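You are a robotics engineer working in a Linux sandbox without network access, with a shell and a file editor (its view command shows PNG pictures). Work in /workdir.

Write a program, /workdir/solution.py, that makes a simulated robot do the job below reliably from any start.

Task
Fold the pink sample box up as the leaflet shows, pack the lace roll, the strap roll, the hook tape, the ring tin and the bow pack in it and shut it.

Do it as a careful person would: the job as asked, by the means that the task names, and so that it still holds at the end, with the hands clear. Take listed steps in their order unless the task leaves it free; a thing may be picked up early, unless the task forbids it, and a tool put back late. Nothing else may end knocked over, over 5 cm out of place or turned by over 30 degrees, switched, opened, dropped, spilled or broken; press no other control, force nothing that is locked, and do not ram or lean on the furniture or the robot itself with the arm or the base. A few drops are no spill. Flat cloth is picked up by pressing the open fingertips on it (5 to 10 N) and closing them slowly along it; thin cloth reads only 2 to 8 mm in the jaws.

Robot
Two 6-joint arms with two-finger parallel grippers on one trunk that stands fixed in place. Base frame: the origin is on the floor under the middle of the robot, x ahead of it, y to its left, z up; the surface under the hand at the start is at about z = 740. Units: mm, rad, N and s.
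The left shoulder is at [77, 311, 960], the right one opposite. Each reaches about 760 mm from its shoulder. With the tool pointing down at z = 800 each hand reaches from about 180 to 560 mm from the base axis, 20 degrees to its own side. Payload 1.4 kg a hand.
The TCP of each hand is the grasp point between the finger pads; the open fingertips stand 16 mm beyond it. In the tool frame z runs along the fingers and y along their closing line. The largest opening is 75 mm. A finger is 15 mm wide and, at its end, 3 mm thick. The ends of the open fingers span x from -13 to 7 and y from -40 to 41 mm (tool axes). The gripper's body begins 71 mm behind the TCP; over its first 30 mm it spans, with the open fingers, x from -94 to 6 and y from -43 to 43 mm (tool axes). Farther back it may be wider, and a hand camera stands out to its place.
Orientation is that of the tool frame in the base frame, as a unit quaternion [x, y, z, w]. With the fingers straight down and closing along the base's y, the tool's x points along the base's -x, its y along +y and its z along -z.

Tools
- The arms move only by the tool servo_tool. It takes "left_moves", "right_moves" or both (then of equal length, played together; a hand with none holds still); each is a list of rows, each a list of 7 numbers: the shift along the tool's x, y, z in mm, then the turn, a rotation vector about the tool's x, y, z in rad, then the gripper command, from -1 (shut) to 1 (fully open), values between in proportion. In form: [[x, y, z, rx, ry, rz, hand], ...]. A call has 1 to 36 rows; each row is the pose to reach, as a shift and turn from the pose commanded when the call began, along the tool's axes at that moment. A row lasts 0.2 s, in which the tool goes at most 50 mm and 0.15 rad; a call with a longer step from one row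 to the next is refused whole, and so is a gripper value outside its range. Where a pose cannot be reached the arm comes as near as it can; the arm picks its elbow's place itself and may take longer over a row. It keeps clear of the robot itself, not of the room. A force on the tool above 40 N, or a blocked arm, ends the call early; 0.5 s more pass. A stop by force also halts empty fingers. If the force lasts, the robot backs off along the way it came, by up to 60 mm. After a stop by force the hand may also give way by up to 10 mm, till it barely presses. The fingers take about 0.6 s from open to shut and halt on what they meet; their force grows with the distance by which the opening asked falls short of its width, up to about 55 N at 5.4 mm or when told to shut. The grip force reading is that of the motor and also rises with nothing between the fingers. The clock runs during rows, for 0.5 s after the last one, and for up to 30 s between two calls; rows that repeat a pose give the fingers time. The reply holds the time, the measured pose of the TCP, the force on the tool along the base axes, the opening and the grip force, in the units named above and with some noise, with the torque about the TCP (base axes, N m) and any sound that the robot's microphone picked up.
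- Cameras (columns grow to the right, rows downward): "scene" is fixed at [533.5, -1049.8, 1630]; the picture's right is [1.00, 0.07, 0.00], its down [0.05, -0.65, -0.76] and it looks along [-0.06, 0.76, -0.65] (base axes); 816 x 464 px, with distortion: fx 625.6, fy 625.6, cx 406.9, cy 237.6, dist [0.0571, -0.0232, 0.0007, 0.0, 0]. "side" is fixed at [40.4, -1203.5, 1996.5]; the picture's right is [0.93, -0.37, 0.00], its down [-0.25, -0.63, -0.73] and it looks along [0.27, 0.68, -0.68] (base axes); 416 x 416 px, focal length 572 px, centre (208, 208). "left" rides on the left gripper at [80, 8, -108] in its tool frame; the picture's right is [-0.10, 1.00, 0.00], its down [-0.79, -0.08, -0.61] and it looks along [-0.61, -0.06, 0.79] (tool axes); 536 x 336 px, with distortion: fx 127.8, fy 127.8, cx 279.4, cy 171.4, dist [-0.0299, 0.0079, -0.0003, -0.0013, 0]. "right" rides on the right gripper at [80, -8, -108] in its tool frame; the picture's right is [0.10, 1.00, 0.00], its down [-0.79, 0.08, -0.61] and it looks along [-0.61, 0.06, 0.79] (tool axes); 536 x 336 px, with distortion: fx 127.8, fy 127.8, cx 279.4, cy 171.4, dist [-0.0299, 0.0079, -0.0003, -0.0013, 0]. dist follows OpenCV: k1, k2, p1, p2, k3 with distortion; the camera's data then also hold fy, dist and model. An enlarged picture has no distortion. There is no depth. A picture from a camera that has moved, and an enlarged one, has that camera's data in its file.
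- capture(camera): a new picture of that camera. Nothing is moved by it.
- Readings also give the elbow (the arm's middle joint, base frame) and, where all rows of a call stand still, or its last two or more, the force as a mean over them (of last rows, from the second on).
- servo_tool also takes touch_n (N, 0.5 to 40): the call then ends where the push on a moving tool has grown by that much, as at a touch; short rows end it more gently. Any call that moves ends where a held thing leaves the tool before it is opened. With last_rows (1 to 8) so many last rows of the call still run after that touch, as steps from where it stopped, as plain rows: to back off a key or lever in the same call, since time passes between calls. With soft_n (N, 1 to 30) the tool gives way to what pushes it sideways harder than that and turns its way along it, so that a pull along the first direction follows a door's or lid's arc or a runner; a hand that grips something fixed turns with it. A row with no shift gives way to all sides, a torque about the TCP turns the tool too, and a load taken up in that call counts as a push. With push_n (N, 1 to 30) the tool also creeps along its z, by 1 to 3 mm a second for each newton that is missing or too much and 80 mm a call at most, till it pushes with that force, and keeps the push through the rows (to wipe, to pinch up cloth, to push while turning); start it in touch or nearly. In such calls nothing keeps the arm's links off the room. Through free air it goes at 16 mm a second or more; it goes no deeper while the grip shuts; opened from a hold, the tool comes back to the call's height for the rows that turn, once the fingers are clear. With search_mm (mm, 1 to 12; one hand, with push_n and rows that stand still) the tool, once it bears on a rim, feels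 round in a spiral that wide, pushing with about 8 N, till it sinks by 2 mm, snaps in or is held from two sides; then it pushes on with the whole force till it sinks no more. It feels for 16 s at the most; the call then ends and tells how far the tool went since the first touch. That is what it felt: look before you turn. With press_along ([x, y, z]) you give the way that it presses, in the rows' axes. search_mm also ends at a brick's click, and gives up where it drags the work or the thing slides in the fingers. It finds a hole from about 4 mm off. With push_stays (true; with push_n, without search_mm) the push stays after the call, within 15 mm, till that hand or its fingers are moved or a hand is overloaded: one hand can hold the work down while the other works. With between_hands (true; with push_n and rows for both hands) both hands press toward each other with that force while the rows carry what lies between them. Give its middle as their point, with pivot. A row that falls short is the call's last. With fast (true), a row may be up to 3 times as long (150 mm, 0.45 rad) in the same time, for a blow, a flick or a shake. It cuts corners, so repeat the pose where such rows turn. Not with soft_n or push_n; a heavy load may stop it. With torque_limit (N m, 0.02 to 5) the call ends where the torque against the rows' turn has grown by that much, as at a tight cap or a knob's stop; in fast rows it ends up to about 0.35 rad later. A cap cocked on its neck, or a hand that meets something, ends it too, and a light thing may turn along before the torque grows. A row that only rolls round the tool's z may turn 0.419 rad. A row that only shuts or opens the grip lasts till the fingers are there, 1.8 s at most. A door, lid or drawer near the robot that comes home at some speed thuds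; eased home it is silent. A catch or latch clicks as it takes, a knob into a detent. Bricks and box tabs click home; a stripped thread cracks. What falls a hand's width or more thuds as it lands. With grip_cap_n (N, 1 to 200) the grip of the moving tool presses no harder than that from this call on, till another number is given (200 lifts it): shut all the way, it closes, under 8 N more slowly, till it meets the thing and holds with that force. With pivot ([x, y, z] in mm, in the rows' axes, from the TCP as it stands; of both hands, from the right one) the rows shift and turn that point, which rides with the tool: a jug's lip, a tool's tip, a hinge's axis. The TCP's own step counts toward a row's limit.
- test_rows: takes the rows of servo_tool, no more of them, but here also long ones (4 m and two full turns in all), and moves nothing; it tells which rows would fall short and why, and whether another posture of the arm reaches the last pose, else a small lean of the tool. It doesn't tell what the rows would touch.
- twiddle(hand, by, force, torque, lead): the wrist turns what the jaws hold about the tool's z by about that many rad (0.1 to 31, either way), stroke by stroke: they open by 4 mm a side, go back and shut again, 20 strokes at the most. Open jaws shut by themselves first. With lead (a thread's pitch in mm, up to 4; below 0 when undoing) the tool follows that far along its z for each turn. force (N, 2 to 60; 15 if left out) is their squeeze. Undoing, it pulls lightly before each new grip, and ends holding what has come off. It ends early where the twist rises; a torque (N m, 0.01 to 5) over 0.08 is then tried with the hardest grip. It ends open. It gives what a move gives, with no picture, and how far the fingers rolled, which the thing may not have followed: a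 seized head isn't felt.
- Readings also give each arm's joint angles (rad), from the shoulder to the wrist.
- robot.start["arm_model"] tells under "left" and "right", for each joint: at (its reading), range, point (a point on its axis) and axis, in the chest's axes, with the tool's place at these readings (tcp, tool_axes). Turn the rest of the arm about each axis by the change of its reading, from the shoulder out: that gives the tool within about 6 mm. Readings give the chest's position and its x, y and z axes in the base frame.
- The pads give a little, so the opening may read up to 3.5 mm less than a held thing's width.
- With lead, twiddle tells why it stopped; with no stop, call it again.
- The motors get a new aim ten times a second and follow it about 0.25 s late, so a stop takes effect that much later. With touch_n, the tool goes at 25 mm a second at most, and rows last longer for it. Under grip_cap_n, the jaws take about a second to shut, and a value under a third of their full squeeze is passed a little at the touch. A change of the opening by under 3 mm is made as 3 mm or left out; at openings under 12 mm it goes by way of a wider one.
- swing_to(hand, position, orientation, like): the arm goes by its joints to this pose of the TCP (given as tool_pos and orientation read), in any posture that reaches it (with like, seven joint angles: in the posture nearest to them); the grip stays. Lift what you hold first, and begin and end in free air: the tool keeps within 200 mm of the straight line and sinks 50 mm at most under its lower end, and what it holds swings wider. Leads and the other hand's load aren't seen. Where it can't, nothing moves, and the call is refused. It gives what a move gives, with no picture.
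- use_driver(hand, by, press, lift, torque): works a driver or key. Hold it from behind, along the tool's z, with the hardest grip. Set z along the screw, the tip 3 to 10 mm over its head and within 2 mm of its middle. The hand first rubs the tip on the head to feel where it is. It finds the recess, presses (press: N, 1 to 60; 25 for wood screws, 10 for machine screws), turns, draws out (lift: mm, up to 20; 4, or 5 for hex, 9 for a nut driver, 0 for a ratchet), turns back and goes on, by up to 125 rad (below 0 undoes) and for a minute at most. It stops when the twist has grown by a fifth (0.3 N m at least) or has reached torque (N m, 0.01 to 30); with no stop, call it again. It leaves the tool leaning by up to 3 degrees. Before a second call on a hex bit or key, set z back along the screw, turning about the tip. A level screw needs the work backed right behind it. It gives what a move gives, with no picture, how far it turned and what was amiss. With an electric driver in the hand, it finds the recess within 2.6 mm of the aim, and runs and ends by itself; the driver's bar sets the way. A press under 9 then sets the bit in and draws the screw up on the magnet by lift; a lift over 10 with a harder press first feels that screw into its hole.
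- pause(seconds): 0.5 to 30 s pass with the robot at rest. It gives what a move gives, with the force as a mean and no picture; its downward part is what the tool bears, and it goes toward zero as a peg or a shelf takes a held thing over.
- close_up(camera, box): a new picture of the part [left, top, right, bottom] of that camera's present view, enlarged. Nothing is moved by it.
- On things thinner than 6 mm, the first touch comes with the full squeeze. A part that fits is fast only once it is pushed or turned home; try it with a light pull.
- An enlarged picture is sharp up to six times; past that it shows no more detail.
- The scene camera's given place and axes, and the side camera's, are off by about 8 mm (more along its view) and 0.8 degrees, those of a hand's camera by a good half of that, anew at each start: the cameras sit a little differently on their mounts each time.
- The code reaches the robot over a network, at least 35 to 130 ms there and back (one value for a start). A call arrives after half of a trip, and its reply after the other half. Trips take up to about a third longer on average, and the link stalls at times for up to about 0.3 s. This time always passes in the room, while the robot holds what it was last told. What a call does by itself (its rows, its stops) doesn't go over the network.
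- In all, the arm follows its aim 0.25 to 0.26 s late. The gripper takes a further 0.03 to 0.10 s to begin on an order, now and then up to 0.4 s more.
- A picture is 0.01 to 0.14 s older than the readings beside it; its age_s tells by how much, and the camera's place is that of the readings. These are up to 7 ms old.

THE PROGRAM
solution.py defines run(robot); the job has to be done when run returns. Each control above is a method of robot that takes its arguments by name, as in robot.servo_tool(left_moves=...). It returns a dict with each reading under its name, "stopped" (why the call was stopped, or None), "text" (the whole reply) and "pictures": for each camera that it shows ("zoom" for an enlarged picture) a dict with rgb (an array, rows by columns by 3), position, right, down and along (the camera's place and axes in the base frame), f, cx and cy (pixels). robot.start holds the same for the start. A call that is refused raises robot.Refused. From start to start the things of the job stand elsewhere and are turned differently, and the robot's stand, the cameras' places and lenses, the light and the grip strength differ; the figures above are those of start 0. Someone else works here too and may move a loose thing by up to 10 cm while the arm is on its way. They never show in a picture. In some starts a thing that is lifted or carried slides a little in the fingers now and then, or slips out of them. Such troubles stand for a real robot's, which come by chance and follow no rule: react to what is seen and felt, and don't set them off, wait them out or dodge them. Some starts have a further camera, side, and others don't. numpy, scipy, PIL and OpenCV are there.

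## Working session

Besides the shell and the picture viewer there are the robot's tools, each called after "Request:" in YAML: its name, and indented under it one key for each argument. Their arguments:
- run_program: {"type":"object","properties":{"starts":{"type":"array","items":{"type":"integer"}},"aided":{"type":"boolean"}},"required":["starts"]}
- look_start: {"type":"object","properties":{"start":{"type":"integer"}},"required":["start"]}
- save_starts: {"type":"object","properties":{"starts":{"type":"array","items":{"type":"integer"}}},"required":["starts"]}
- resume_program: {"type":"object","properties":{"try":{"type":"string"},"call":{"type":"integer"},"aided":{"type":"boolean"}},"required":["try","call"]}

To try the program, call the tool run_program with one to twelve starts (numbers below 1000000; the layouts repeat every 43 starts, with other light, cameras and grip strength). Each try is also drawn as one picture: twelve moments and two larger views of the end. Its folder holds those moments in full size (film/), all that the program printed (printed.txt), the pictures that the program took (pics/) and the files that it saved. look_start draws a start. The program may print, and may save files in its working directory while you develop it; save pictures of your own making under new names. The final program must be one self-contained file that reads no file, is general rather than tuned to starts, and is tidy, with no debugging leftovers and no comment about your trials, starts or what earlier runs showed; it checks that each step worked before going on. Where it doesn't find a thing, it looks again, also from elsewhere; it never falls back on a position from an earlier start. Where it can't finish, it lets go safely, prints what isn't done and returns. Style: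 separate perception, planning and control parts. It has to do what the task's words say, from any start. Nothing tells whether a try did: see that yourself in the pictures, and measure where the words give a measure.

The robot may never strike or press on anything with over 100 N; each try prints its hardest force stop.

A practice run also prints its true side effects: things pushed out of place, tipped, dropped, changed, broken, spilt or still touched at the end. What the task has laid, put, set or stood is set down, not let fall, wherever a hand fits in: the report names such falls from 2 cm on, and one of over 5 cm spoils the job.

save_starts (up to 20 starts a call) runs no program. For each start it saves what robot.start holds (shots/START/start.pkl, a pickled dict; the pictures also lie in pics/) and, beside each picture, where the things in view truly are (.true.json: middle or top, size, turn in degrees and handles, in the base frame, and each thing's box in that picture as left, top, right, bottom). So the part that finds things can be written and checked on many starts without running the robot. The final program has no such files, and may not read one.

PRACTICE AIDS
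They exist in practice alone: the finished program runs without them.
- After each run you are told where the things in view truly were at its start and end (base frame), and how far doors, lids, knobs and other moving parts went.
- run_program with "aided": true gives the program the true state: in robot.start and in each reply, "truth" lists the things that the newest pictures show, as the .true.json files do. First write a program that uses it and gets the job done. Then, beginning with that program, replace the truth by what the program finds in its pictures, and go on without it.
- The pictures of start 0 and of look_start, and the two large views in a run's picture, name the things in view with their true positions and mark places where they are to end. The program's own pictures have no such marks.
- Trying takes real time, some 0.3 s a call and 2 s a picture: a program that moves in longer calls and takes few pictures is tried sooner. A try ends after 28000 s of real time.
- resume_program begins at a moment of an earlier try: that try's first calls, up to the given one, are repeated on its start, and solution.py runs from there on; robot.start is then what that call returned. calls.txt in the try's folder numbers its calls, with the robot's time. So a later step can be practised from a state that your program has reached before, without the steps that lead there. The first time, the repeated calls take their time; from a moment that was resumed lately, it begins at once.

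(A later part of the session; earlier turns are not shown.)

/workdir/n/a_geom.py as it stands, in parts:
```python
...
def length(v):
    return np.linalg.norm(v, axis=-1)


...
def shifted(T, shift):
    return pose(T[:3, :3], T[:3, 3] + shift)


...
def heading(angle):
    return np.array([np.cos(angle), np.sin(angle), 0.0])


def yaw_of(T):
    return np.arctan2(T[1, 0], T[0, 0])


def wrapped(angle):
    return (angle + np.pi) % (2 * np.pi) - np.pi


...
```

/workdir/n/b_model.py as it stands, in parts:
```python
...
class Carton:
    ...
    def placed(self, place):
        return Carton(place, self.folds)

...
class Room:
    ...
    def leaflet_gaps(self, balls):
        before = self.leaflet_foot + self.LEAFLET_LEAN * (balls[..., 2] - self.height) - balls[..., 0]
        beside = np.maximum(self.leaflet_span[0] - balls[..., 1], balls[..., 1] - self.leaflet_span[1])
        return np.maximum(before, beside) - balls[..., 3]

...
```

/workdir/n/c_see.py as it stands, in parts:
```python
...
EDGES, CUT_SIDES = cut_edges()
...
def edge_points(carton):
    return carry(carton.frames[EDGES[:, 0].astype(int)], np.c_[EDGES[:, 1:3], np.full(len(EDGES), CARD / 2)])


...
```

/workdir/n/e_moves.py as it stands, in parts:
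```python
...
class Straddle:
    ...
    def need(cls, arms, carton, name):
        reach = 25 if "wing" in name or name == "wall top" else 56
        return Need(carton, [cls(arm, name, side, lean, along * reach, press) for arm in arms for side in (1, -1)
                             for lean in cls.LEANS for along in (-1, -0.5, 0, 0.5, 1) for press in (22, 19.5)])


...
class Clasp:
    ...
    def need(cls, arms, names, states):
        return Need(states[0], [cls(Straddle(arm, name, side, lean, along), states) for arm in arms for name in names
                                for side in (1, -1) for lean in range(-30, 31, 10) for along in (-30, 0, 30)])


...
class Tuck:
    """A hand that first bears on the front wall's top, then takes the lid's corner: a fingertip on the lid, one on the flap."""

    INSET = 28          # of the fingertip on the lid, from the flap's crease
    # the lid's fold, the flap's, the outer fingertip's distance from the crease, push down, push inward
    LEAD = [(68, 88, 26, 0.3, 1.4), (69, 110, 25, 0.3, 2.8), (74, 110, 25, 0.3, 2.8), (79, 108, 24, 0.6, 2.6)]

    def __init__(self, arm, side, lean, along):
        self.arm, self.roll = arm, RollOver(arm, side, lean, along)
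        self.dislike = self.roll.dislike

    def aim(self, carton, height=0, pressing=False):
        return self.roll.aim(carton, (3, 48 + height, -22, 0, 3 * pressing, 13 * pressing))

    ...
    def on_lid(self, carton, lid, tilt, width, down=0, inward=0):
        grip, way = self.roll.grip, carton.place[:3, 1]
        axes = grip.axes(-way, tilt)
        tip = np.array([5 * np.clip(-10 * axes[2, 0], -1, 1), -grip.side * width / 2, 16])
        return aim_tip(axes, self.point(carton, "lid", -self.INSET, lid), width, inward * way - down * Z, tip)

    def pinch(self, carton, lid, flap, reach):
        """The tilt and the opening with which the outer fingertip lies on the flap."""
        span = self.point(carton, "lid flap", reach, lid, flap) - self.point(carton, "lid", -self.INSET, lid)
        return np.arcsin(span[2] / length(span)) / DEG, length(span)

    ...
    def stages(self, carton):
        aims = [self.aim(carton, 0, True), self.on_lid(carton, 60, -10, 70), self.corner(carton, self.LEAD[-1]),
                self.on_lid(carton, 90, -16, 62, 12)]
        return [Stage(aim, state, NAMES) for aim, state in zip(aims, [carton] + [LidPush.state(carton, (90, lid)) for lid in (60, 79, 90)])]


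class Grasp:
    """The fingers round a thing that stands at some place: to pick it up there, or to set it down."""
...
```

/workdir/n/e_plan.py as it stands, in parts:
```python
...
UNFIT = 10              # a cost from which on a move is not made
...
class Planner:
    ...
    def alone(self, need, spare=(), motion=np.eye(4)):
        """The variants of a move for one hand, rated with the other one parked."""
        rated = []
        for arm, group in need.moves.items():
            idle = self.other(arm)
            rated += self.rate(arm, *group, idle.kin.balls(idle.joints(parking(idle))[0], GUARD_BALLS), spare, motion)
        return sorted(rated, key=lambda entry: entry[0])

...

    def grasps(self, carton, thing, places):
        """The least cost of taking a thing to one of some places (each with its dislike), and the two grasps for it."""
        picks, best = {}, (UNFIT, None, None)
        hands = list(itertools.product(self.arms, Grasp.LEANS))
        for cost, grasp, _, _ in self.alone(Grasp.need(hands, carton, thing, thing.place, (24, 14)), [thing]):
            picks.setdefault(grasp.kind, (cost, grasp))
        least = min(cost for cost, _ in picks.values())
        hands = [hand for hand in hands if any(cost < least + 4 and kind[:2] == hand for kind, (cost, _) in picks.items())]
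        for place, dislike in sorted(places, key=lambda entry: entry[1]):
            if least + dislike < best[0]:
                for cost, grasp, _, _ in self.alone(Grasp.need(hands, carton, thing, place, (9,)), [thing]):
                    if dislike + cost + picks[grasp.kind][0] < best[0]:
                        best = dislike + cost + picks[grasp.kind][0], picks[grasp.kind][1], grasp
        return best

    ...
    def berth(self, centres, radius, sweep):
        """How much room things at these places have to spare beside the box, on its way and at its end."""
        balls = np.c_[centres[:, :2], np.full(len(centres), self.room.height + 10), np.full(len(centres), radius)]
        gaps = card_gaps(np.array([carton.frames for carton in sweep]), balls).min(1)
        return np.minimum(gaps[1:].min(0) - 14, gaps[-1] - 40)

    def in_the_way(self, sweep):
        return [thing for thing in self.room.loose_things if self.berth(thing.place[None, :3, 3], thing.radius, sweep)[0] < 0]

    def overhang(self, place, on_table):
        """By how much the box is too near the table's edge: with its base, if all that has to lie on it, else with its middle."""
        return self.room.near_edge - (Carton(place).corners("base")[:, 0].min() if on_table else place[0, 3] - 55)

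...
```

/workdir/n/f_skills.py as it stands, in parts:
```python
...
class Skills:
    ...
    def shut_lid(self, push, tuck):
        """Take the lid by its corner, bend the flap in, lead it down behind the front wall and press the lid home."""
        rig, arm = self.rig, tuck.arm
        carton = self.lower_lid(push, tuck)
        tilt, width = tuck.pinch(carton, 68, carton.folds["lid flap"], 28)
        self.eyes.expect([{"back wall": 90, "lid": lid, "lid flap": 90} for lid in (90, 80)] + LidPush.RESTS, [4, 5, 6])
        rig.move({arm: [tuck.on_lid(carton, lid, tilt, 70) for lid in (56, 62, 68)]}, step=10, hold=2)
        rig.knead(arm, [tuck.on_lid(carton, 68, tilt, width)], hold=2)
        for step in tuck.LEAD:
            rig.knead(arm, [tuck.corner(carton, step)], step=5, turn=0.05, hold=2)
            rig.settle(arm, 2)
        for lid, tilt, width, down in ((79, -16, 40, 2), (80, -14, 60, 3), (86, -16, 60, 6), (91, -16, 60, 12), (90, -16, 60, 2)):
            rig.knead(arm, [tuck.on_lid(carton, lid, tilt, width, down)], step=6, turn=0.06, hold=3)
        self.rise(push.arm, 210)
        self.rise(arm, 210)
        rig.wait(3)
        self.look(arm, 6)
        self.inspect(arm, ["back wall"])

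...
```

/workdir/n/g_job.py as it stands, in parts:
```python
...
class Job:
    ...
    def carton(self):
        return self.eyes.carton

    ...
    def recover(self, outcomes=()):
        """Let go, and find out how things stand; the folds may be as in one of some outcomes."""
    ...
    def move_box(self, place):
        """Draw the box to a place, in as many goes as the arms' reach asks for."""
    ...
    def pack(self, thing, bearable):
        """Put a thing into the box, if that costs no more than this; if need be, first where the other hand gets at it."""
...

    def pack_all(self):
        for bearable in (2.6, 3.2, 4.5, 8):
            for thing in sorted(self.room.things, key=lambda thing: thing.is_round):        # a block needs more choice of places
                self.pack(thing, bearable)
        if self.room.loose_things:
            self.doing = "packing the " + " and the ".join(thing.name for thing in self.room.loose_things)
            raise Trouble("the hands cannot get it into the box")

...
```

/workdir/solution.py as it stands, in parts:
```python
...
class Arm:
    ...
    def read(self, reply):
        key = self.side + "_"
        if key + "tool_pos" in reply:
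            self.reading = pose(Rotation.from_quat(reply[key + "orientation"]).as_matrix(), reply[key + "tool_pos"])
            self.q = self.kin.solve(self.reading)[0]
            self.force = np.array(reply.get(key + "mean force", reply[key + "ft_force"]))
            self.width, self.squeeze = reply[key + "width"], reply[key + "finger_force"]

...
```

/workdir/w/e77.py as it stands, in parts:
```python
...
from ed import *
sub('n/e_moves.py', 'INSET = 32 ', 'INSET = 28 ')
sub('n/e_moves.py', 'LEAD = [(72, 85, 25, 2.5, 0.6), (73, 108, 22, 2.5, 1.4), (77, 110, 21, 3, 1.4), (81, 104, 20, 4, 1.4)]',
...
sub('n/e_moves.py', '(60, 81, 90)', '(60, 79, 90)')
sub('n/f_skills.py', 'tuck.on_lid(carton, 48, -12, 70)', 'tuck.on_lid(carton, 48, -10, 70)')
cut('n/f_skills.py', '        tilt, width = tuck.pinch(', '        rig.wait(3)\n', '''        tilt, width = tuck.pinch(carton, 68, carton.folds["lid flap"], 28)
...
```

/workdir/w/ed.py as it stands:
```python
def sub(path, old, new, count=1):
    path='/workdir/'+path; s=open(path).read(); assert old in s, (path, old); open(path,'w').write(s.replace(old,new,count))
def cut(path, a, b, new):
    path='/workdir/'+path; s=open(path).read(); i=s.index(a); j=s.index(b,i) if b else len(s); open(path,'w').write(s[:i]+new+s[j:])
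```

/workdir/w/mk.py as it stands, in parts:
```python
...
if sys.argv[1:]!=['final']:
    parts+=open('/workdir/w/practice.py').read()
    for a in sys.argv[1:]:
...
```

Request:
resume_program:
  try: "073_start8"
  call: 793
  aided: true

```text
start 8: the program ran to its end; ended at 1518 s after 76 calls; force stops 0; side effects: none; picture: runs/077_start8/film.png
truly, at the start (base frame, mm): pink sample box middle [437.0, 170.0, 741.0], turned 17.0 degrees; lace roll middle [688.0, 434.0, 752.0], turned 0.0 degrees; pink sample box inside top [436.0, 172.0, 743.0], turned 17.0 degrees; strap roll middle [524.0, 506.0, 749.0], turned -83.0 degrees; hook tape middle [338.0, -212.0, 754.0], turned -118.0 degrees; ring tin middle [365.0, -137.0, 750.0], turned -81.0 degrees; bow pack middle [412.0, -317.0, 751.0], turned -5.0 degrees; pink sample box left back ear middle [288.0, 232.0, 741.0], turned to 0.0 degrees (shut 90.0, open 0.0); pink sample box left side middle [318.0, 133.0, 741.0], turned to 0.0 degrees (shut 90.0, open 0.0); pink sample box back wall middle [406.0, 270.0, 741.0], turned to -0.0 degrees (shut 90.0, open 0.0); pink sample box left front ear middle [350.0, 31.0, 741.0], turned to -0.0 degrees (shut 90.0, open 0.0); pink sample box left lid wing middle [266.0, 333.0, 741.0], turned to 0.0 degrees (shut 90.0, open 0.0); pink sample box lid middle [376.0, 364.0, 741.0], turned to -0.0 degrees (shut 90.0, open 0.0); pink sample box front wall middle [468.0, 71.0, 741.0], turned to -0.0 degrees (shut 90.0, open 0.0); pink sample box right back ear middle [524.0, 306.0, 741.0], turned to 0.0 degrees (shut 90.0, open 0.0); pink sample box wall top middle [476.0, 46.0, 741.0], turned to -0.0 degrees (shut 90.0, open 0.0)
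truly, at the end (base frame, mm): pink sample box middle [505.0, -37.0, 741.0], turned 17.0 degrees; lace roll middle [572.0, -52.0, 755.0], turned -63.0 degrees; pink sample box inside top [505.0, -36.0, 743.0], turned 17.0 degrees; strap roll middle [447.0, -19.0, 752.0], turned 15.0 degrees; hook tape middle [546.0, 12.0, 757.0], turned -20.0 degrees; ring tin middle [503.0, -28.0, 753.0], turned -2.0 degrees; bow pack middle [463.0, -82.0, 754.0], turned 18.0 degrees; pink sample box wall top middle [529.0, -112.0, 787.0], turned to 83.4 degrees (shut 90.0, open 0.0); pink sample box left front ear middle [459.0, -134.0, 764.0], turned to 89.6 degrees (shut 90.0, open 0.0); pink sample box front wall middle [530.0, -115.0, 764.0], turned to 89.4 degrees (shut 90.0, open 0.0); pink sample box inner wall middle [527.0, -109.0, 765.0], turned to 95.7 degrees (shut 90.0, open 0.0); pink sample box lid flap middle [526.0, -105.0, 762.0], turned to 87.8 degrees (shut 90.0, open 0.0); pink sample box lid middle [504.0, -33.0, 783.0], turned to 92.4 degrees (shut 90.0, open 0.0); pink sample box left side middle [408.0, -68.0, 764.0], turned to 89.4 degrees (shut 90.0, open 0.0); pink sample box left lid wing middle [411.0, -64.0, 766.0], turned to 87.9 degrees (shut 90.0, open 0.0); pink sample box right lid wing middle [597.0, -6.0, 766.0], turned to 88.6 degrees (shut 90.0, open 0.0)
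truly, parts that move: pink sample box left back ear turns from 90 (shut) to 0 (open) degrees: 0 at the start, 0 to 90.1 on the way, 89.6 at the end; pink sample box left side turns from 90 (shut) to 0 (open) degrees: 0 at the start, 0 to 89.4 on the way, 89.4 at the end; pink sample box back wall turns from 90 (shut) to 0 (open) degrees: -0 at the start, -0 to 90.6 on the way, 90 at the end; pink sample box left front ear turns from 90 (shut) to 0 (open) degrees: -0 at the start, -0 to 90.9 on the way, 89.6 at the end; pink sample box left lid wing turns from 90 (shut) to 0 (open) degrees: 0 at the start, 0 to 87.9 on the way, 87.9 at the end; pink sample box lid turns from 90 (shut) to 0 (open) degrees: -0 at the start, -0 to 92.4 on the way, 92.4 at the end; pink sample box front wall turns from 90 (shut) to 0 (open) degrees: -0 at the start, -0 to 90.6 on the way, 89.4 at the end; pink sample box right back ear turns from 90 (shut) to 0 (open) degrees: 0 at the start, 0 to 90.2 on the way, 89.6 at the end
869/1518s FINISHED stop
```

```bash
cd /workdir; cat runs/077_start8/log.txt | cut -c1-220 | sed 's/l \[ *29. 16[0-9]. *[0-9.]*\] aim \[158.  52.\] w3[56]\/[01]/A/'
```

```text
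793/0s == state: shutting the lid
793/0s >> shut_lid LidPush(l name=back wall side=1 lean=8 along=25) Tuck(r name=front wall side=-1 lean=-8 along=30) cost 2.1
795/1417s  see r  0.97/160/0.01 (499 -31 17) fw=88 wt=84 iw=96 bw=43 lid=5 lf=67 rs=89 rfe=91 rbe=87 rlw=88 ls=89 lfe=93 lbe=87 llw=88 | err [1.  3.2 0.3] 0.2 lfe:+4 0.1s
800/1425s  see l  1.02/40/0.00 (500 -32 18)  | err [1.6 2.  0.2] 0.5 fw:-3 lfe:+2 0.1s
803/1432s NOTE ['taken']
804/1432s     l [ 29. 133.  74.] aim [126.  77.] w35/0 r [-26.   9.  51.] aim [ 6. 48.] w0/44 fw=91 wt=83 iw=96 bw=91 lid=46 lf=65 rs=89 rbe=90 rlw=89 ls=89 lfe=91 lbe=88 box=(499, -35, 18)
806/1435s     l [ 30. 161.  49.] aim [158.  52.] w36/2 r [-26.   9.  51.] aim [ 6. 48.] w0/44 fw=90 lid=58 lf=66
808/1440s     l [ 30. 161.  47.] aim [158.  52.] w35/0 r [-28.  74. 127.] aim [ 73. 131.] w70/0 bw=90 lid=62 llw=88
810/1441s     l [ 30. 161.  47.] aim [158.  52.] w35/0 r [-28.  73. 132.] aim [ 73. 131.] w70/0 lbe=90
812/1442s     l [ 30. 161.  47.] aim [158.  52.] w35/0 r [-28.  73. 130.] aim [ 73. 131.] w70/0 
814/1444s     l [ 30. 161.  47.] aim [158.  52.] w35/0 r [-29.  73. 130.] aim [ 73. 131.] w70/0 
815/1444s  see r  0.92/56/0.02 (500 -34 17) bw=90 lid=64 | err [2.1 0.  0.3] 0.3 lid:+2 rbe:-3 lbe:-3 0.2s
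817/1446s     l [ 30. 161.  47.] aim [158.  52.] w35/0 r [-27.  50.  99.] aim [48. 95.] w70/0 fw=89 lid=66 lfe=90
819/1447s     l [ 30. 161.  47.] aim [158.  52.] w35/0 r [-28.  49.  97.] aim [48. 95.] w48/0 lid=67
821/1449s     l [ 30. 161.  47.] aim [158.  52.] w35/0 r [-28.  47.  97.] aim [48. 95.] w41/0 lid=68 lf=78
823/1451s     l [ 30. 161.  47.] aim [158.  52.] w35/0 r [-28.  47.  94.] aim [48. 95.] w41/0 lid=69 lf=79
825/1453s     l [ 30. 162.  47.] aim [158.  52.] w35/0 r [-28.  44.  93.] aim [47. 93.] w34/1 lid=71 lf=96
827/1454s     l [ 30. 162.  47.] aim [158.  52.] w35/0 r [-27.  45.  93.] aim [47. 93.] w34/1 lid=72 lf=98
829/1455s     l [ 30. 162.  47.] aim [158.  52.] w35/0 r [-28.  45.  92.] aim [47. 93.] w34/1 
831/1456s     l [ 30. 162.  47.] aim [158.  52.] w35/0 r [-28.  45.  91.] aim [47. 93.] w34/1 lid=73
833/1458s     l [ 30. 162.  47.] aim [158.  52.] w35/0 r [-28.  42.  81.] aim [43. 83.] w34/1 lid=78
835/1459s     l [ 30. 162.  47.] aim [158.  52.] w35/0 r [-28.  42.  82.] aim [43. 83.] w34/1 bw=89 lid=77
837/1461s     l [ 30. 162.  47.] aim [158.  52.] w35/0 r [-28.  40.  69.] aim [40. 72.] w34/1 lid=83
839/1462s     l [ 30. 162.  47.] aim [158.  52.] w35/0 r [-28.  40.  69.] aim [40. 72.] w34/1 lf=97
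841/1464s     l [ 30. 163.  47.] aim [158.  52.] w35/0 r [-28.  40.  74.] aim [40. 72.] w34/1 lid=82 lf=95
843/1465s     l [ 30. 163.  47.] aim [158.  52.] w35/0 r [-28.  40.  73.] aim [40. 72.] w34/0 
845/1468s     l [ 30. 163.  47.] aim [158.  52.] w35/0 r [-30.  44.  70.] aim [40. 72.] w40/0 lf=94
847/1470s     l [ 30. 162.  47.] aim [158.  52.] w35/0 r [-31.  44.  66.] aim [40. 70.] w60/1 lid=83
849/1472s     l [ 30. 161.  47.] aim [158.  52.] w35/0 r [-32.  38.  45.] aim [38. 57.] w60/0 bw=90 lid=92 lf=88
851/1475s     l [ 30. 161.  47.] aim [158.  52.] w35/0 r [-31.  39.  46.] aim [38. 46.] w60/2 
853/1478s     l [ 30. 161.  47.] aim [158.  52.] w35/0 r [-29.  38.  46.] aim [38. 48.] w60/0 
855/1480s     l [ 28. 160.  63.] aim [158.  64.] w35/0 r [-29.  38.  46.] aim [38. 48.] w60/0 
857/1481s     l [-12. 171. 142.] aim [170. 142.] w35/0 r [-29.  38.  46.] aim [38. 48.] w60/0 
861/1487s  see r  0.88/53/0.02 (500 -32 17) lid=90 lf=90 | err [ 2.1  2.  -0. ] 0.0 fw:-2 lid:-2 lf:+2 rbe:-2 lfe:+4 lbe:-2 0.8s
866/1497s  see r  1.01/61/0.00 (500 -31 17)  | err [1.5 2.8 0.2] 0.0 fw:-2 lid:-2 lf:+2 lfe:+4 0.1s
867/1497s end l [-95. 588. 214.] aim [590. 214.] w75/0 r [-44. -97. 137.] aim [-97. 139.] w75/0 
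869/1518s later l [-96. 589. 214.] aim [590. 214.] w75/0 r [-44. -97. 138.] aim [-97. 139.] w75/0 
869/1518s FINISHED stop
869/1518s == state: shutting the lid
```

```bash
cd /workdir; cat > w/e78.py <<'EOF'
import sys; sys.path.insert(0,'/workdir/w')
from ed import *
sub('n/e_moves.py', 'LEAD = [(68, 88, 26, 0.3, 1.4), (69, 110, 25, 0.3, 2.8), (74, 110, 25, 0.3, 2.8), (79, 108, 24, 0.6, 2.6)]',
    'LEAD = [(67, 94, 26, 0.2, 1.6), (67, 121, 26, 0.2, 3.2), (72, 121, 26, 0.2, 3.2), (78, 117, 25, 0.4, 3)]')
sub('n/e_moves.py', '(60, 79, 90)', '(60, 78, 90)')
sub('n/f_skills.py', 'tuck.pinch(carton, 68,', 'tuck.pinch(carton, 67,')
sub('n/f_skills.py', '(56, 62, 68)', '(56, 62, 67)')
sub('n/f_skills.py', 'tuck.on_lid(carton, 68, tilt, width)', 'tuck.on_lid(carton, 67, tilt, width)')
sub('n/f_skills.py', '((79, -16, 40, 2), (80, -14, 60, 3), (86, -16, 60, 6), (91, -16, 60, 12), (90, -16, 60, 2))', '((79, -16, 40, 1), (80, -14, 60, 2), (86, -16, 60, 3), (91, -16, 60, 9), (90, -16, 60, 1))')
EOF
python3 w/e78.py; cat w/practice.py; cat w/mk.py; sed -n 166,214p n/e_plan.py
```

```text
# ---- practice scaffolding (logging only) ----
import pickle, time, base64, zlib, traceback
np.set_printoptions(precision=1, suppress=True, linewidth=200)
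def short(k): return ''.join(w[0] for w in k.split()) if ' ' in k else k
ARMKEYS = 'adrift mount offsets flex eye cast bias commanded wanted passed play load opening goal reading q width'.split()
def state_of(job):
    e = job.eyes; r = job.room
    return copy.deepcopy(dict(arms=[{**{k: getattr(a, k) for k in ARMKEYS if hasattr(a, k)}, 'aim_': vars(a.aim)} for a in job.arms],
        cams=[{k: v for k, v in vars(e.cameras[a]).items() if k != 'arm'} for a in job.arms],
        carton=e.carton and (e.carton.place, e.carton.folds), spreads=e.spreads, outcomes=e.outcomes, clicks=job.rig.clicks,
        room={k: v for k, v in vars(r).items() if k != 'things'}, things=[(t.place, t.packed) for t in r.things], n=LOG['n'], time=LOG['time'], gauge=LOG['gauge']))
def restore(job, s):
    e = job.eyes; s = copy.deepcopy(s)
    for a, d, c in zip(job.arms, s['arms'], s['cams']):
        aim = d.pop('aim_'); vars(a).update(d); a.aim = Aim(None); vars(a.aim).update(aim); vars(e.cameras[a]).update(c, arm=a)
    e.carton = s['carton'] and Carton(*s['carton']); e.spreads, e.outcomes, job.rig.clicks = s['spreads'], s['outcomes'], s['clicks']
    vars(job.room).update(s['room']); LOG['gauge'] = s.get('gauge', np.eye(4))
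    for t, (p, k) in zip(job.room.things, s['things']): t.place, t.packed, t.seen = p, k, p is not None
LOG = dict(moves=[], n=0, truth={}, fresh=[], shots=[], states={}, job=None, time=0, old={}, gauge=np.eye(4))
def say(*a):
    if LOG.get('offline') or a[0] in ('FINISHED', 'FAILED'): print('%d/%ds' % (LOG['n'], LOG['time']), *a, flush=True)
    if not LOG.get('offline'): print('%d/%ds' % (LOG['n'], LOG['time']), *a, file=open('log.txt', 'a'), flush=True)
def flush():
    if LOG.get('offline'): return
    pickle.dump(dict(shots=LOG['shots'], states=LOG['states'], kin=[vars(a.kin) for a in LOG['job'].arms]), open('log.pkl', 'wb'))
def true_carton():
    T = LOG['truth']; b = T.get('pink sample box')
    return b and Carton(LOG['gauge'] @ level(*b['centre'][:2], 740, b['yaw'] * DEG), {k: t['now'] for k, t in T.items() if 'now' in t})
def wrap(cls, name):
    def deco(f):
        old = getattr(cls, name); setattr(cls, name, lambda *a, **k: f(old, *a, **k))
    return deco
@wrap(Rig, 'call')
def _(old, self, name, **k):
    r = old(self, name, **k); LOG['n'] += 1; LOG['time'] = r.get('time_s', LOG['time'])
    if name == 'close_up':
        LOG['reply'] = r; LOG['fresh'] = [t['name'].replace('pink sample box ', '') for t in r.get('truth', [])]
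        for t in r.get('truth', []): LOG['truth'][t['name'].replace('pink sample box ', '')] = t
    else:
        extra = [l for l in r['text'].split('\n') if not l.startswith(('left_', 'right_', 'time_s', 'chest', 'stops so', 'left joints', 'right joints'))]
        if extra: say('NOTE', extra)
    return r
@wrap(Eyes, 'shoot')
def _(old, self, arm, points=None, box=None):
    v = old(self, arm, points, box)
    if not LOG.get('offline'):
        p = dict(LOG['reply']['pictures']['zoom']); p['rgb'] = cv2.imencode('.png', p['rgb'])[1]
        LOG['shots'].append(dict(n=LOG['n'], side=arm.side, picture=p, state=state_of(LOG['job']), truth=dict(LOG['truth']), fresh=LOG['fresh'], doing=LOG['job'].doing))
        v.shot = LOG['shots'][-1]
    return v
def errors(c):
    t = true_carton()
    if not t: return ''
    bad = ' '.join('%s:%+.0f' % (short(k), c.folds[k] - t.folds[k]) for k in NAMES if k in LOG['fresh'] and abs(c.folds[k] - t.folds[k]) > 1.6)
    return 'err %s %.1f %s' % (c.place[:3, 3] - t.place[:3, 3], wrapped(yaw_of(c.place) - yaw_of(t.place)) / DEG, bad)
@wrap(Eyes, 'track')
def _(old, self, view, drift):
    t0 = time.process_time(); ok = old(self, view, drift); f = self.fit; c = f.carton
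    if hasattr(view, 'shot'): view.shot['drift'] = drift
    ch = ' '.join('%s=%.0f' % (short(k), v) for k, v in c.folds.items() if abs(v - LOG['old'].get(k, 0)) > 2.5)
    if ok: LOG['old'] = {k: v if abs(v - LOG['old'].get(k, 0)) > 2.5 else LOG['old'].get(k, 0) for k, v in c.folds.items()}
    say(' see', view.arm.side[0], '' if ok else 'BAD', '%.2f/%d/%.2f' % (f.share, f.support.sum(), f.stray), '(%d %d %d)' % (*c.place[:2, 3], yaw_of(c.place) / DEG), ch, '|', errors(c), '%.1fs' % (time.process_time() - t0))
    return ok
@wrap(Eyes, 'sight_blank')
def _(old, self, view):
    ok = old(self, view)
    if hasattr(view, 'shot'): view.shot['blank'] = True
    if ok and true_carton(): LOG['gauge'] = self.carton.place @ inverse(true_carton().place) @ LOG['gauge']
    say(' blank', view.arm.side[0], ok, ('miss %.1f' % self.calibration.miss[-1], len(self.calibration.sightings), len(self.calibration.places), str(self.carton.place[:3, 3])) if ok else '')
    return ok
def thing_error(t):
    T = LOG['truth'].get(t.name)
    if t.place is None or not T: return '%s -' % t.name
    return '%s %s%s%s' % (t.name.split()[0], t.place[:2, 3] - apply(LOG['gauge'], T['centre'])[:2], '' if t.is_round else ' %.0f' % ((yaw_of(t.place) / DEG - T['yaw'] + 90) % 180 - 90), ' TILT %s' % T['tilt'] if T['tilt'] else '')
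@wrap(Eyes, 'find_things')
def _(old, self, views, reach=None):
    things = [t for t in self.room.things if not t.seen]; m = old(self, views, reach); say(' things', '; '.join(thing_error(t) + ' %.2f' % t.score for t in things)); return m
@wrap(Eyes, 'find_room')
def _(old, self, views):
    ok = old(self, views); r = self.room; say(' room', ok, r.near_edge, np.array(r.ends), r.leaflet_foot, np.array(r.leaflet_span), [a.cast.round(2).tolist() for a in self.rig.arms]); return ok
@wrap(Eyes, 'spot')
def _(old, self, view, thing, reach=None):
    s, p = old(self, view, thing, reach)
    if reach and reach < 50:
        t = copy.copy(thing); t.place = p; say(' spot %.2f' % s, thing_error(t), 'moved', p[:2, 3] - thing.place[:2, 3])
        if hasattr(view, 'shot'): view.shot['spot'] = thing.name, reach
    return s, p
def describe(m):
    d = {**vars(getattr(m, 'roll', m)), **vars(m)}; d = {**(vars(d['grip']) if 'grip' in d else {}), **d}
    return '%s(%s %s)' % (type(m).__name__, m.arm.side[0], ' '.join('%s=%s' % (k, d[k]) for k in ('name', 'side', 'lean', 'along', 'spot', 'turn', 'tilt', 'first', 'follow') if k in d))
for _name in 'raise_panel crease bend_back draw drag fold_ear lock_front crease_lid stand_lid shut_lid transfer'.split():
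    @wrap(Skills, _name)
    def _(old, self, *a, _name=_name):
        say('>>', _name, ' '.join(describe(m) if hasattr(m, 'arm') else str(m) for m in a), 'cost %.1f' % LOG.get('cost', -1),
            *((a[0].place[:2, 3].round(), '->', a[1].place[:2, 3].round(), apply(inverse(self.carton.place), a[1].place[:3, 3])[:2].round()) if _name == 'transfer' else ()))
        try: return old(self, *a)
        except Trouble as t:
            say('TROUBLE', str(t)[:100]); [say('      ', m[2]) for m in LOG['moves'][-3:]]; raise
        finally: flush()
@wrap(Planner, 'meet')
def _(old, self, *a):
    r = old(self, *a); LOG['cost'] = r[0]; return r
@wrap(Planner, 'grasps')
def _(old, self, *a):
    r = old(self, *a); LOG['cost'] = r[0]; return r
@wrap(Planner, 'best_place')
def _(old, self, carton, *a):
    t0 = time.process_time(); cost = LOG.get('cost', -1); p, things = old(self, carton, *a)
    say('best_place from cost %.1f:' % cost, None if p is None else 'stay' if p is carton.place else (p[:2, 3], round(yaw_of(p) / DEG)), [t.name for t in things or []], '%.0fs' % (time.process_time() - t0)); return p, things
@wrap(Planner, 'route')
def _(old, self, arm, *a):
    way, cost = old(self, arm, *a)
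    if cost > 2.5: say('route', arm.side, 'cost %.1f' % cost)
    return way, cost
@wrap(Skills, 'stroke')
def _(old, self, grip, dip, squeeze, peak):
    n = LOG['n']; r = old(self, grip, dip, squeeze, peak)
    say('  stroke dip %d sq %.0f peak %.0f' % (dip, squeeze, peak), r, ' '.join(w for k, w, _ in LOG['moves'] if k > n and not w.startswith('7') ), 'true %.0f' % grip.rest(true_carton()) if true_carton() else '')
    return r
@wrap(Rig, 'move')
def _(old, self, paths, **k):
    try: return old(self, paths, **k)
    finally:
        for a in paths:
            P = inverse(LOG['job'].skills.carton.place)
            LOG['moves'] = LOG['moves'][-15:] + [(LOG['n'], '%.1f/%.0f' % (a.width, a.squeeze), '%d %s tip %s aim %s F %s ask %.0f w %.1f/%.0f' % (
                LOG['n'], a.side[0], apply(P @ a.true(), a.aim.tip).round(), apply(P @ a.aim.tool, a.aim.tip).round(), (P[:3, :3] @ a.force).round(), a.opening, a.width, a.squeeze))]
def mark(job):
    LOG['states'][LOG['n']] = state_of(job); say('== state:', job.doing)
@wrap(Job, 'arrange')
def _(old, self, *a):
    mark(self); return old(self, *a)
@wrap(Job, 'pack')
def _(old, self, thing, *a):
    if not thing.packed: self.doing = thing.name + str(a); mark(self)
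    return old(self, thing, *a)
class Stop(Exception): pass
RESUME = []
def main(job): job.run()
def run(robot):
    if RESUME:
        s = min((pickle.loads(zlib.decompress(base64.b64decode(r))) for r in RESUME), key=lambda s: sum(length(a['reading'][:3, 3] - robot.start[k + '_tool_pos']) for a, k in zip(s['arms'], SIDES)) + 5 * abs(s.get('time', 0) - robot.start['time_s']) * ('time' in s)); LOG['n'] = s['n']
        Camera.__init__, keep = lambda *a: None, Camera.__init__
        robot.start.setdefault('pictures', {}).update({k: robot.start['pictures'].get(k) for k in SIDES})
        job = Job(robot); Camera.__init__ = keep; restore(job, s); job.survey = lambda: None
        for a in job.arms: a.read(robot.start)
    else:
        job = Job(robot)
    LOG['job'] = job
    for t in robot.start.get('truth', []): LOG['truth'][t['name'].replace('pink sample box ', '')] = t
    try:
        main(job); say('FINISHED')
    except (Trouble, robot.Refused) as t:
        say('FAILED', job.doing, repr(t))
    except Stop: say("FINISHED", "stop")
    except Exception:
        traceback.print_exc(file=__import__('sys').stdout)
    finally:
        mark(job); flush()
@wrap(Arm, 'nearest')
def _(old, self, aim):
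    try: return old(self, aim)
    except Trouble:
        q = self.joints(aim.tool)[0]; say('REACH', (q - self.kin.within(q)).round(2).tolist(), q.round(2).tolist(), self.wanted.round(2).tolist(), aim.tool[:3, 3], [f.name for f in traceback.extract_stack()[-8:-1] if f.name not in ('_', '<lambda>')]); raise
"""mk.py [final] | [extra.py] [run:start:call] : build solution.py"""
import sys,glob,pickle,zlib,base64
parts=''.join(open(f).read() for f in sorted(glob.glob('/workdir/n/*.py')))
if sys.argv[1:]!=['final']:
    parts+=open('/workdir/w/practice.py').read()
    for a in sys.argv[1:]:
        if ':' in a:
            r,st,n=map(int,a.split(':')); s=pickle.load(open('/workdir/runs/%03d_start%d/log.pkl'%(r,st),'rb'))['states'][n]
            parts+='RESUME.append(%r)\n'%base64.b64encode(zlib.compress(pickle.dumps(s)))
        else: parts+=open(a).read()
open('/workdir/solution.py','w').write(parts)
        return best

    # -- where to work on the box --

    def sweep(self, carton, place):
        """The box on its way to a place."""
        return [carton.placed(between(carton.place, place, share)) for share in np.linspace(0, 1, 7)]

    def berth(self, centres, radius, sweep):
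        """How much room things at these places have to spare beside the box, on its way and at its end."""
        balls = np.c_[centres[:, :2], np.full(len(centres), self.room.height + 10), np.full(len(centres), radius)]
        gaps = card_gaps(np.array([carton.frames for carton in sweep]), balls).min(1)
        return np.minimum(gaps[1:].min(0) - 14, gaps[-1] - 40)

    def in_the_way(self, sweep):
        return [thing for thing in self.room.loose_things if self.berth(thing.place[None, :3, 3], thing.radius, sweep)[0] < 0]

    def overhang(self, place, on_table):
        """By how much the box is too near the table's edge: with its base, if all that has to lie on it, else with its middle."""
        return self.room.near_edge - (Carton(place).corners("base")[:, 0].min() if on_table else place[0, 3] - 55)

    def best_place(self, carton, needs, on_table, may_turn):
        """Where the first need is met and, as far as can be, the later ones; the things that are in the way there."""
        x, y, yaw = *carton.place[:2, 3], yaw_of(carton.place)
        side = 1 if np.cos(yaw) < 0 else -1
        yaws = (90 + side * (90 + np.arange(-40, 41, 10))) * DEG if may_turn else [yaw]
        places = [level(x, side * y, self.room.height, yaw) for x in range(350, 531, 20) for y in (0, 40, 80, 130) for yaw in yaws]
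        candidates = []
        for place in [carton.place] + places:
            sweep = self.sweep(carton, place)
            rims = np.array([np.c_[edge_points(step), np.zeros(len(EDGES))] for step in sweep])
            gaps = self.room.leaflet_gaps(rims).min(1)
            effort = 0 if place is carton.place else 0.8 + length(place[:2, 3] - [x, y]) / 300 + abs(wrapped(yaw_of(place) - yaw)) / 2
            if effort and (gaps[-1] < 20 or gaps.min() < min(15, gaps[0] - 1)):
                continue
            if self.overhang(place, on_table) <= (-15 if effort else 0):
                things = self.in_the_way(sweep)
                candidates.append((effort + 0.4 * len(things), place, things))
        best = np.inf, None, None
        for cost, place, things in sorted(candidates, key=lambda candidate: candidate[0]):
            for index, need in enumerate(needs):
                if cost < best[0]:
                    more = self.meet(need, things, place)[0]
                    cost += 0.6 * min(more, 3.5) if index else 1.5 * more if more < UNFIT else np.inf
            if cost < best[0]:
                best = cost, place, things
        return best[1:]

    # -- ways through the air --
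```

```bash
cd /workdir; cat > w/e79.py <<'EOF'
import sys; sys.path.insert(0,'/workdir/w')
from ed import *
cut('n/e_plan.py', '    def grasps(self', '        least = min(cost', '''    def picks(self, carton, thing):
        """The cheapest grasp of each kind for picking a thing up, with its cost."""
        picks, hands = {}, itertools.product(self.arms, Grasp.LEANS)
        for cost, grasp, _, _ in self.alone(Grasp.need(hands, carton, thing, thing.place, (24, 14)), [thing]):
            picks.setdefault(grasp.kind, (cost, grasp))
        return picks

    def grasps(self, carton, thing, places):
        """The least cost of taking a thing to one of some places (each with its dislike), and the two grasps for it."""
        picks, best = self.picks(carton, thing), (UNFIT, None, None)
''')
sub('n/e_plan.py', '''        hands = [hand for hand in hands if any(cost < least + 4 and kind[:2] == hand for kind, (cost, _) in picks.items())]
''', '''        hands = [hand for hand in itertools.product(self.arms, Grasp.LEANS)
                 if any(cost < least + 4 and kind[:2] == hand for kind, (cost, _) in picks.items())]
''')
sub('n/e_plan.py', '''    def best_place(self''', '''    def passable(self, sweep, on_table):
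        """Whether the box stays clear of the leaflet on its way, and ends well on the table."""
        gaps = self.room.leaflet_gaps(np.array([np.c_[edge_points(step), np.zeros(len(EDGES))] for step in sweep])).min(1)
        return gaps[-1] >= 20 and gaps.min() >= min(15, gaps[0] - 1) and self.overhang(sweep[-1].place, on_table) <= -15

    def place_beside(self, carton, thing):
        """A place near by where the box is less in the way of picking up a thing, if there is one."""
        def cost(place):
            return min(cost for cost, _ in self.picks(carton.placed(place), thing).values())

        best = cost(carton.place) - 1, None
        for distance, angle in itertools.product((55, 110), np.arange(8) * np.pi / 4):
            sweep = self.sweep(carton, shifted(carton.place, distance * heading(angle)))
            if self.passable(sweep, True) and all(other is thing for other in self.in_the_way(sweep)) \\
                    and self.berth(thing.place[None, :3, 3], thing.radius - 26, sweep)[0] > -26:
                best = min(best, (cost(sweep[-1].place) + distance / 100, sweep[-1].place), key=lambda entry: entry[0])
        return best[1]

    def best_place(self''')
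cut('n/e_plan.py', '''            rims = np.array([np.c_[edge_points(step), np.zeros(len(EDGES))] for step in sweep])
            gaps = self.room.leaflet_gaps(rims)''', '''                things = self.in_the_way(sweep)
                candidates''', '''            effort = 0 if place is carton.place else 0.8 + length(place[:2, 3] - [x, y]) / 300 + abs(wrapped(yaw_of(place) - yaw)) / 2
            if self.passable(sweep, on_table) if effort else self.overhang(place, on_table) <= 0:
''')
sub('n/e_plan.py', '''            if self.passable(sweep, True) and all(other is thing for other in self.in_the_way(sweep)) \\
                    and self.berth(thing.place[None, :3, 3], thing.radius - 26, sweep)[0] > -26:
''', '''            if self.passable(sweep, True) and not self.in_the_way(sweep):
''')
cut('n/g_job.py', '    def pack_all(self', '        if self.room.loose_things:\n            self.doing', '''    def make_way(self):
        """Draw the box aside for one of the things that are left."""
        for thing in self.room.loose_things:
            place = self.planner.place_beside(self.carton, thing)
            if place is not None:
                try:
                    return self.move_box(place)
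                except Trouble:
                    self.recover()

    def pack_all(self):
        for bearable in (2.6, 3.2, 4.5, 4.5, 4.5, 8):
            for thing in sorted(self.room.things, key=lambda thing: thing.is_round):        # a block needs more choice of places
                self.pack(thing, bearable)
            if 4 < bearable < 8:
                self.make_way()
''')
EOF
python3 w/e79.py; cat w/mocks.sh; cat w/mock.py | tail -60; tail -25 w/mocks/13.txt | cut -c1-200
```

```text
#!/bin/bash
cd /workdir; export OMP_NUM_THREADS=1
echo "$@" | tr ' ' '\n' | xargs -P 2 -I{} sh -c 'timeout 900 python3 w/mock.py {} > w/mocks/{}.txt 2>&1'
"""Kinematic mock: eyes are stubbed, folds take the expected result. mock.py start"""
import sys,pickle,json,numpy as np,glob,time
from scipy.spatial.transform import Rotation as Rot
def load(extra=''):
    ns={}; exec(compile(''.join(open(f).read() for f in sorted(glob.glob('/workdir/n/*.py')))+open('/workdir/w/practice.py').read()+extra,'sol','exec'),ns); ns['LOG']['offline']=True; return ns
def truth(n):
    th={}
    for f in glob.glob('/workdir/shots/%d/pics/*.true.json'%n):
        for t in json.load(open(f))['things']: th[t['name']]=t
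    return th
class Mock:
    class Refused(Exception): pass
    def __init__(s,n):
        s.start=pickle.load(open('/workdir/shots/%d/start.pkl'%n,'rb')); s.r={k:v for k,v in s.start.items() if k not in('pictures','arm_model','truth')}; s.r['time_s']=0; s.shut=3
    def servo_tool(s,**k):
        for side in ('left','right'):
            rows=k.get(side+'_moves')
            if not rows: continue
            assert len(rows)<=36; a=np.array([[0]*7]+rows); assert abs(a[:,6]).max()<=1
            assert np.linalg.norm(np.diff(a[:,:3],axis=0),axis=1).max()<=50,'step'
            assert (Rot.from_rotvec(a[:-1,3:6]).inv()*Rot.from_rotvec(a[1:,3:6])).magnitude().max()<=0.15,'turn'
            R=Rot.from_quat(s.r[side+'_orientation']); r=rows[-1]
            s.r[side+'_tool_pos']=list(np.array(s.r[side+'_tool_pos'])+R.apply(r[:3])); R=R*Rot.from_rotvec(r[3:6]); s.r[side+'_orientation']=list(R.as_quat())
            s.r[side+'_width']=max((r[6]+1)*37.5,s.shut); n=len(rows)
        s.r['time_s']+=0.2*n+0.7
        return dict(s.r,stopped=None,text='time_s')
    def pause(s,seconds): s.r['time_s']+=seconds; return dict(s.r,stopped=None,text='time_s')
def setup(n,ns,edge=None):
    m=Mock(n); job=ns['Job'](m); ns['LOG']['job']=job; th=truth(n); b=th['pink sample box']; level=ns['level']; e=job.eyes
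    e.carton=ns['Carton'](level(*b['centre'][:2],740,b['yaw']*np.pi/180))
    for t in job.room.things: t.place=level(*th[t.name]['centre'][:2],740,th[t.name]['yaw']*np.pi/180)
    try: vars(job.room).update(json.load(open('/workdir/w/rooms.json'))[str(n)])
    except Exception: job.room.near_edge=edge or 260; job.room.leaflet_foot=job.room.near_edge+400; job.room.leaflet_span=(-150,250); job.room.ends=(-520,640)
    def look(arm,drift=3):
        e.carton=e.carton.folded(e.outcomes[0]); e.outcomes=[{}]; ns['LOG']['looks']=ns['LOG'].get('looks',0)+1; return e.carton
    job.skills.look=look; job.skills.refind=lambda *a:None; job.take_stock=lambda:None
    old=job.skills.transfer
    def transfer(pick,put):
        m.shut=pick.span; old(pick,put); m.shut=3
    job.skills.transfer=transfer
    old2=job.skills.lock_front
    def lock(*a):
        m.shut=10; old2(*a); m.shut=3
    job.skills.lock_front=lock
    return m,job
if __name__=='__main__':
    ns=load(); m,job=setup(int(sys.argv[1]),ns); t=time.time()
    try: job.fold_and_pack()
    finally: pickle.dump(ns['LOG']['states'],open('/workdir/w/mocks/%s.pkl'%sys.argv[1],'wb'))
    print('cpu',time.time()-t,'calls',ns['LOG']['n'],'looks',ns['LOG']['looks'])
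566/1130s   stroke dip 2 sq 11 peak 102 skidded 34.3/0 
573/1147s   stroke dip 2 sq 11 peak 102 reached 34.3/0 34.3/0 34.3/0 
576/1151s == state: lifting the lid
576/1151s >> crease_lid WingLift(r name=left lid wing side=-1 lean=-20 along=20.0 follow=0.2) Hold(l lean=0 spot=(30, 10) turn=60 tilt=0) cost 0.9
596/1190s == state: standing the back wall up
596/1190s >> stand_lid LidPush(r name=back wall side=-1 lean=-8 along=0) Hold(l lean=0 spot=(-20, -20) turn=30 tilt=25) cost 2.1
614/1231s == state: bow pack(2.6,)
614/1231s == state: lace roll(2.6,)
614/1231s >> transfer Grasp(l lean=0 turn=0) Grasp(l lean=0 turn=20) cost 0.0 [530. 325.] -> [425.  37.] [55. 35.]
634/1263s == state: strap roll(2.6,)
634/1263s >> transfer Grasp(l lean=0 turn=0) Grasp(l lean=0 turn=300) cost 0.2 [476. 478.] -> [458.  94.] [ 55. -31.]
652/1293s == state: hook tape(2.6,)
652/1293s >> transfer Grasp(r lean=-24 turn=60) Grasp(r lean=-24 turn=20) cost 0.6 [ 400. -465.] -> [520. -18.] [-55.  35.]
672/1336s == state: ring tin(2.6,)
672/1336s >> transfer Grasp(r lean=-24 turn=60) Grasp(r lean=-24 turn=20) cost 0.6 [ 310. -465.] -> [489.  38.] [0. 2.]
692/1375s == state: bow pack(3.2,)
692/1375s == state: bow pack(4.5,)
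692/1375s == state: bow pack(8,)
Traceback (most recent call last):
  File "/workdir/w/mock.py", line 48, in <module>
    try: job.fold_and_pack()
         ~~~~~~~~~~~~~~~~~^^
  File "sol", line 2543, in fold_and_pack
  File "sol", line 2532, in pack_all
Trouble: the hands cannot get it into the box
```

```bash
cd /workdir; bash w/mocks.sh 13 5; tail -12 w/mocks/13.txt | cut -c1-200;  tail -8 w/mocks/5.txt | cut -c1-200
```

```text
651/1326s >> transfer Grasp(r lean=-24 turn=60) Grasp(r lean=-24 turn=20) cost 0.6 [ 400. -465.] -> [520. -18.] [-55.  35.]
671/1369s == state: ring tin(2.6,)
671/1369s >> transfer Grasp(r lean=-24 turn=60) Grasp(r lean=-24 turn=20) cost 0.6 [ 310. -465.] -> [489.  38.] [0. 2.]
691/1408s == state: bow pack(3.2,)
691/1408s == state: bow pack(4.5,)
691/1408s >> draw Clasp(l name=right side side=1 lean=0 along=0) cost 0.0
704/1433s == state: bow pack(4.5,)
704/1433s >> transfer Grasp(r lean=-24 turn=270) Grasp(r lean=-24 turn=90) cost 3.3 [ 603. -146.] -> [310. 195.] [180. -30.]
723/1469s >> transfer Grasp(l lean=-12 turn=0) Grasp(l lean=-12 turn=0) cost 0.4 [310. 195.] -> [514.  78.] [-55. -31.]
742/1505s == state: shutting the lid
742/1505s >> shut_lid LidPush(r name=back wall side=-1 lean=16 along=-25) Tuck(l name=front wall side=1 lean=-8 along=-30) cost 2.0
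cpu 90.18333053588867 calls 786 looks 91
662/1362s >> transfer Grasp(l lean=0 turn=40) Grasp(l lean=0 turn=300) cost 0.0 [501. 389.] -> [449. 128.] [ 55. -31.]
680/1393s == state: hook tape(2.6,)
680/1393s >> transfer Grasp(r lean=-24 turn=0) Grasp(r lean=-24 turn=40) cost 1.5 [ 448. -458.] -> [530.  28.] [-55.  35.]
700/1433s == state: ring tin(2.6,)
700/1433s >> transfer Grasp(r lean=-24 turn=80) Grasp(r lean=-24 turn=60) cost 1.3 [ 396. -365.] -> [489.  78.] [0. 2.]
720/1478s == state: shutting the lid
720/1478s >> shut_lid LidPush(r name=back wall side=-1 lean=8 along=-25) Tuck(l name=front wall side=1 lean=0 along=-30) cost 2.0
cpu 123.69461345672607 calls 759 looks 91
```

```bash
cd /workdir; python3 w/mk.py; python3 -c "import ast;ast.parse(open('solution.py').read())"; cp -r n w/n_before78; df -h /workdir | tail -1; du -sh runs; free -m | head -2
```

```text
/dev/vda        252G  3.5G   78G   5% /
1.9G	runs
               total        used        free      shared  buff/cache   available
Mem:            3984         294        3767          13          92        3689
```

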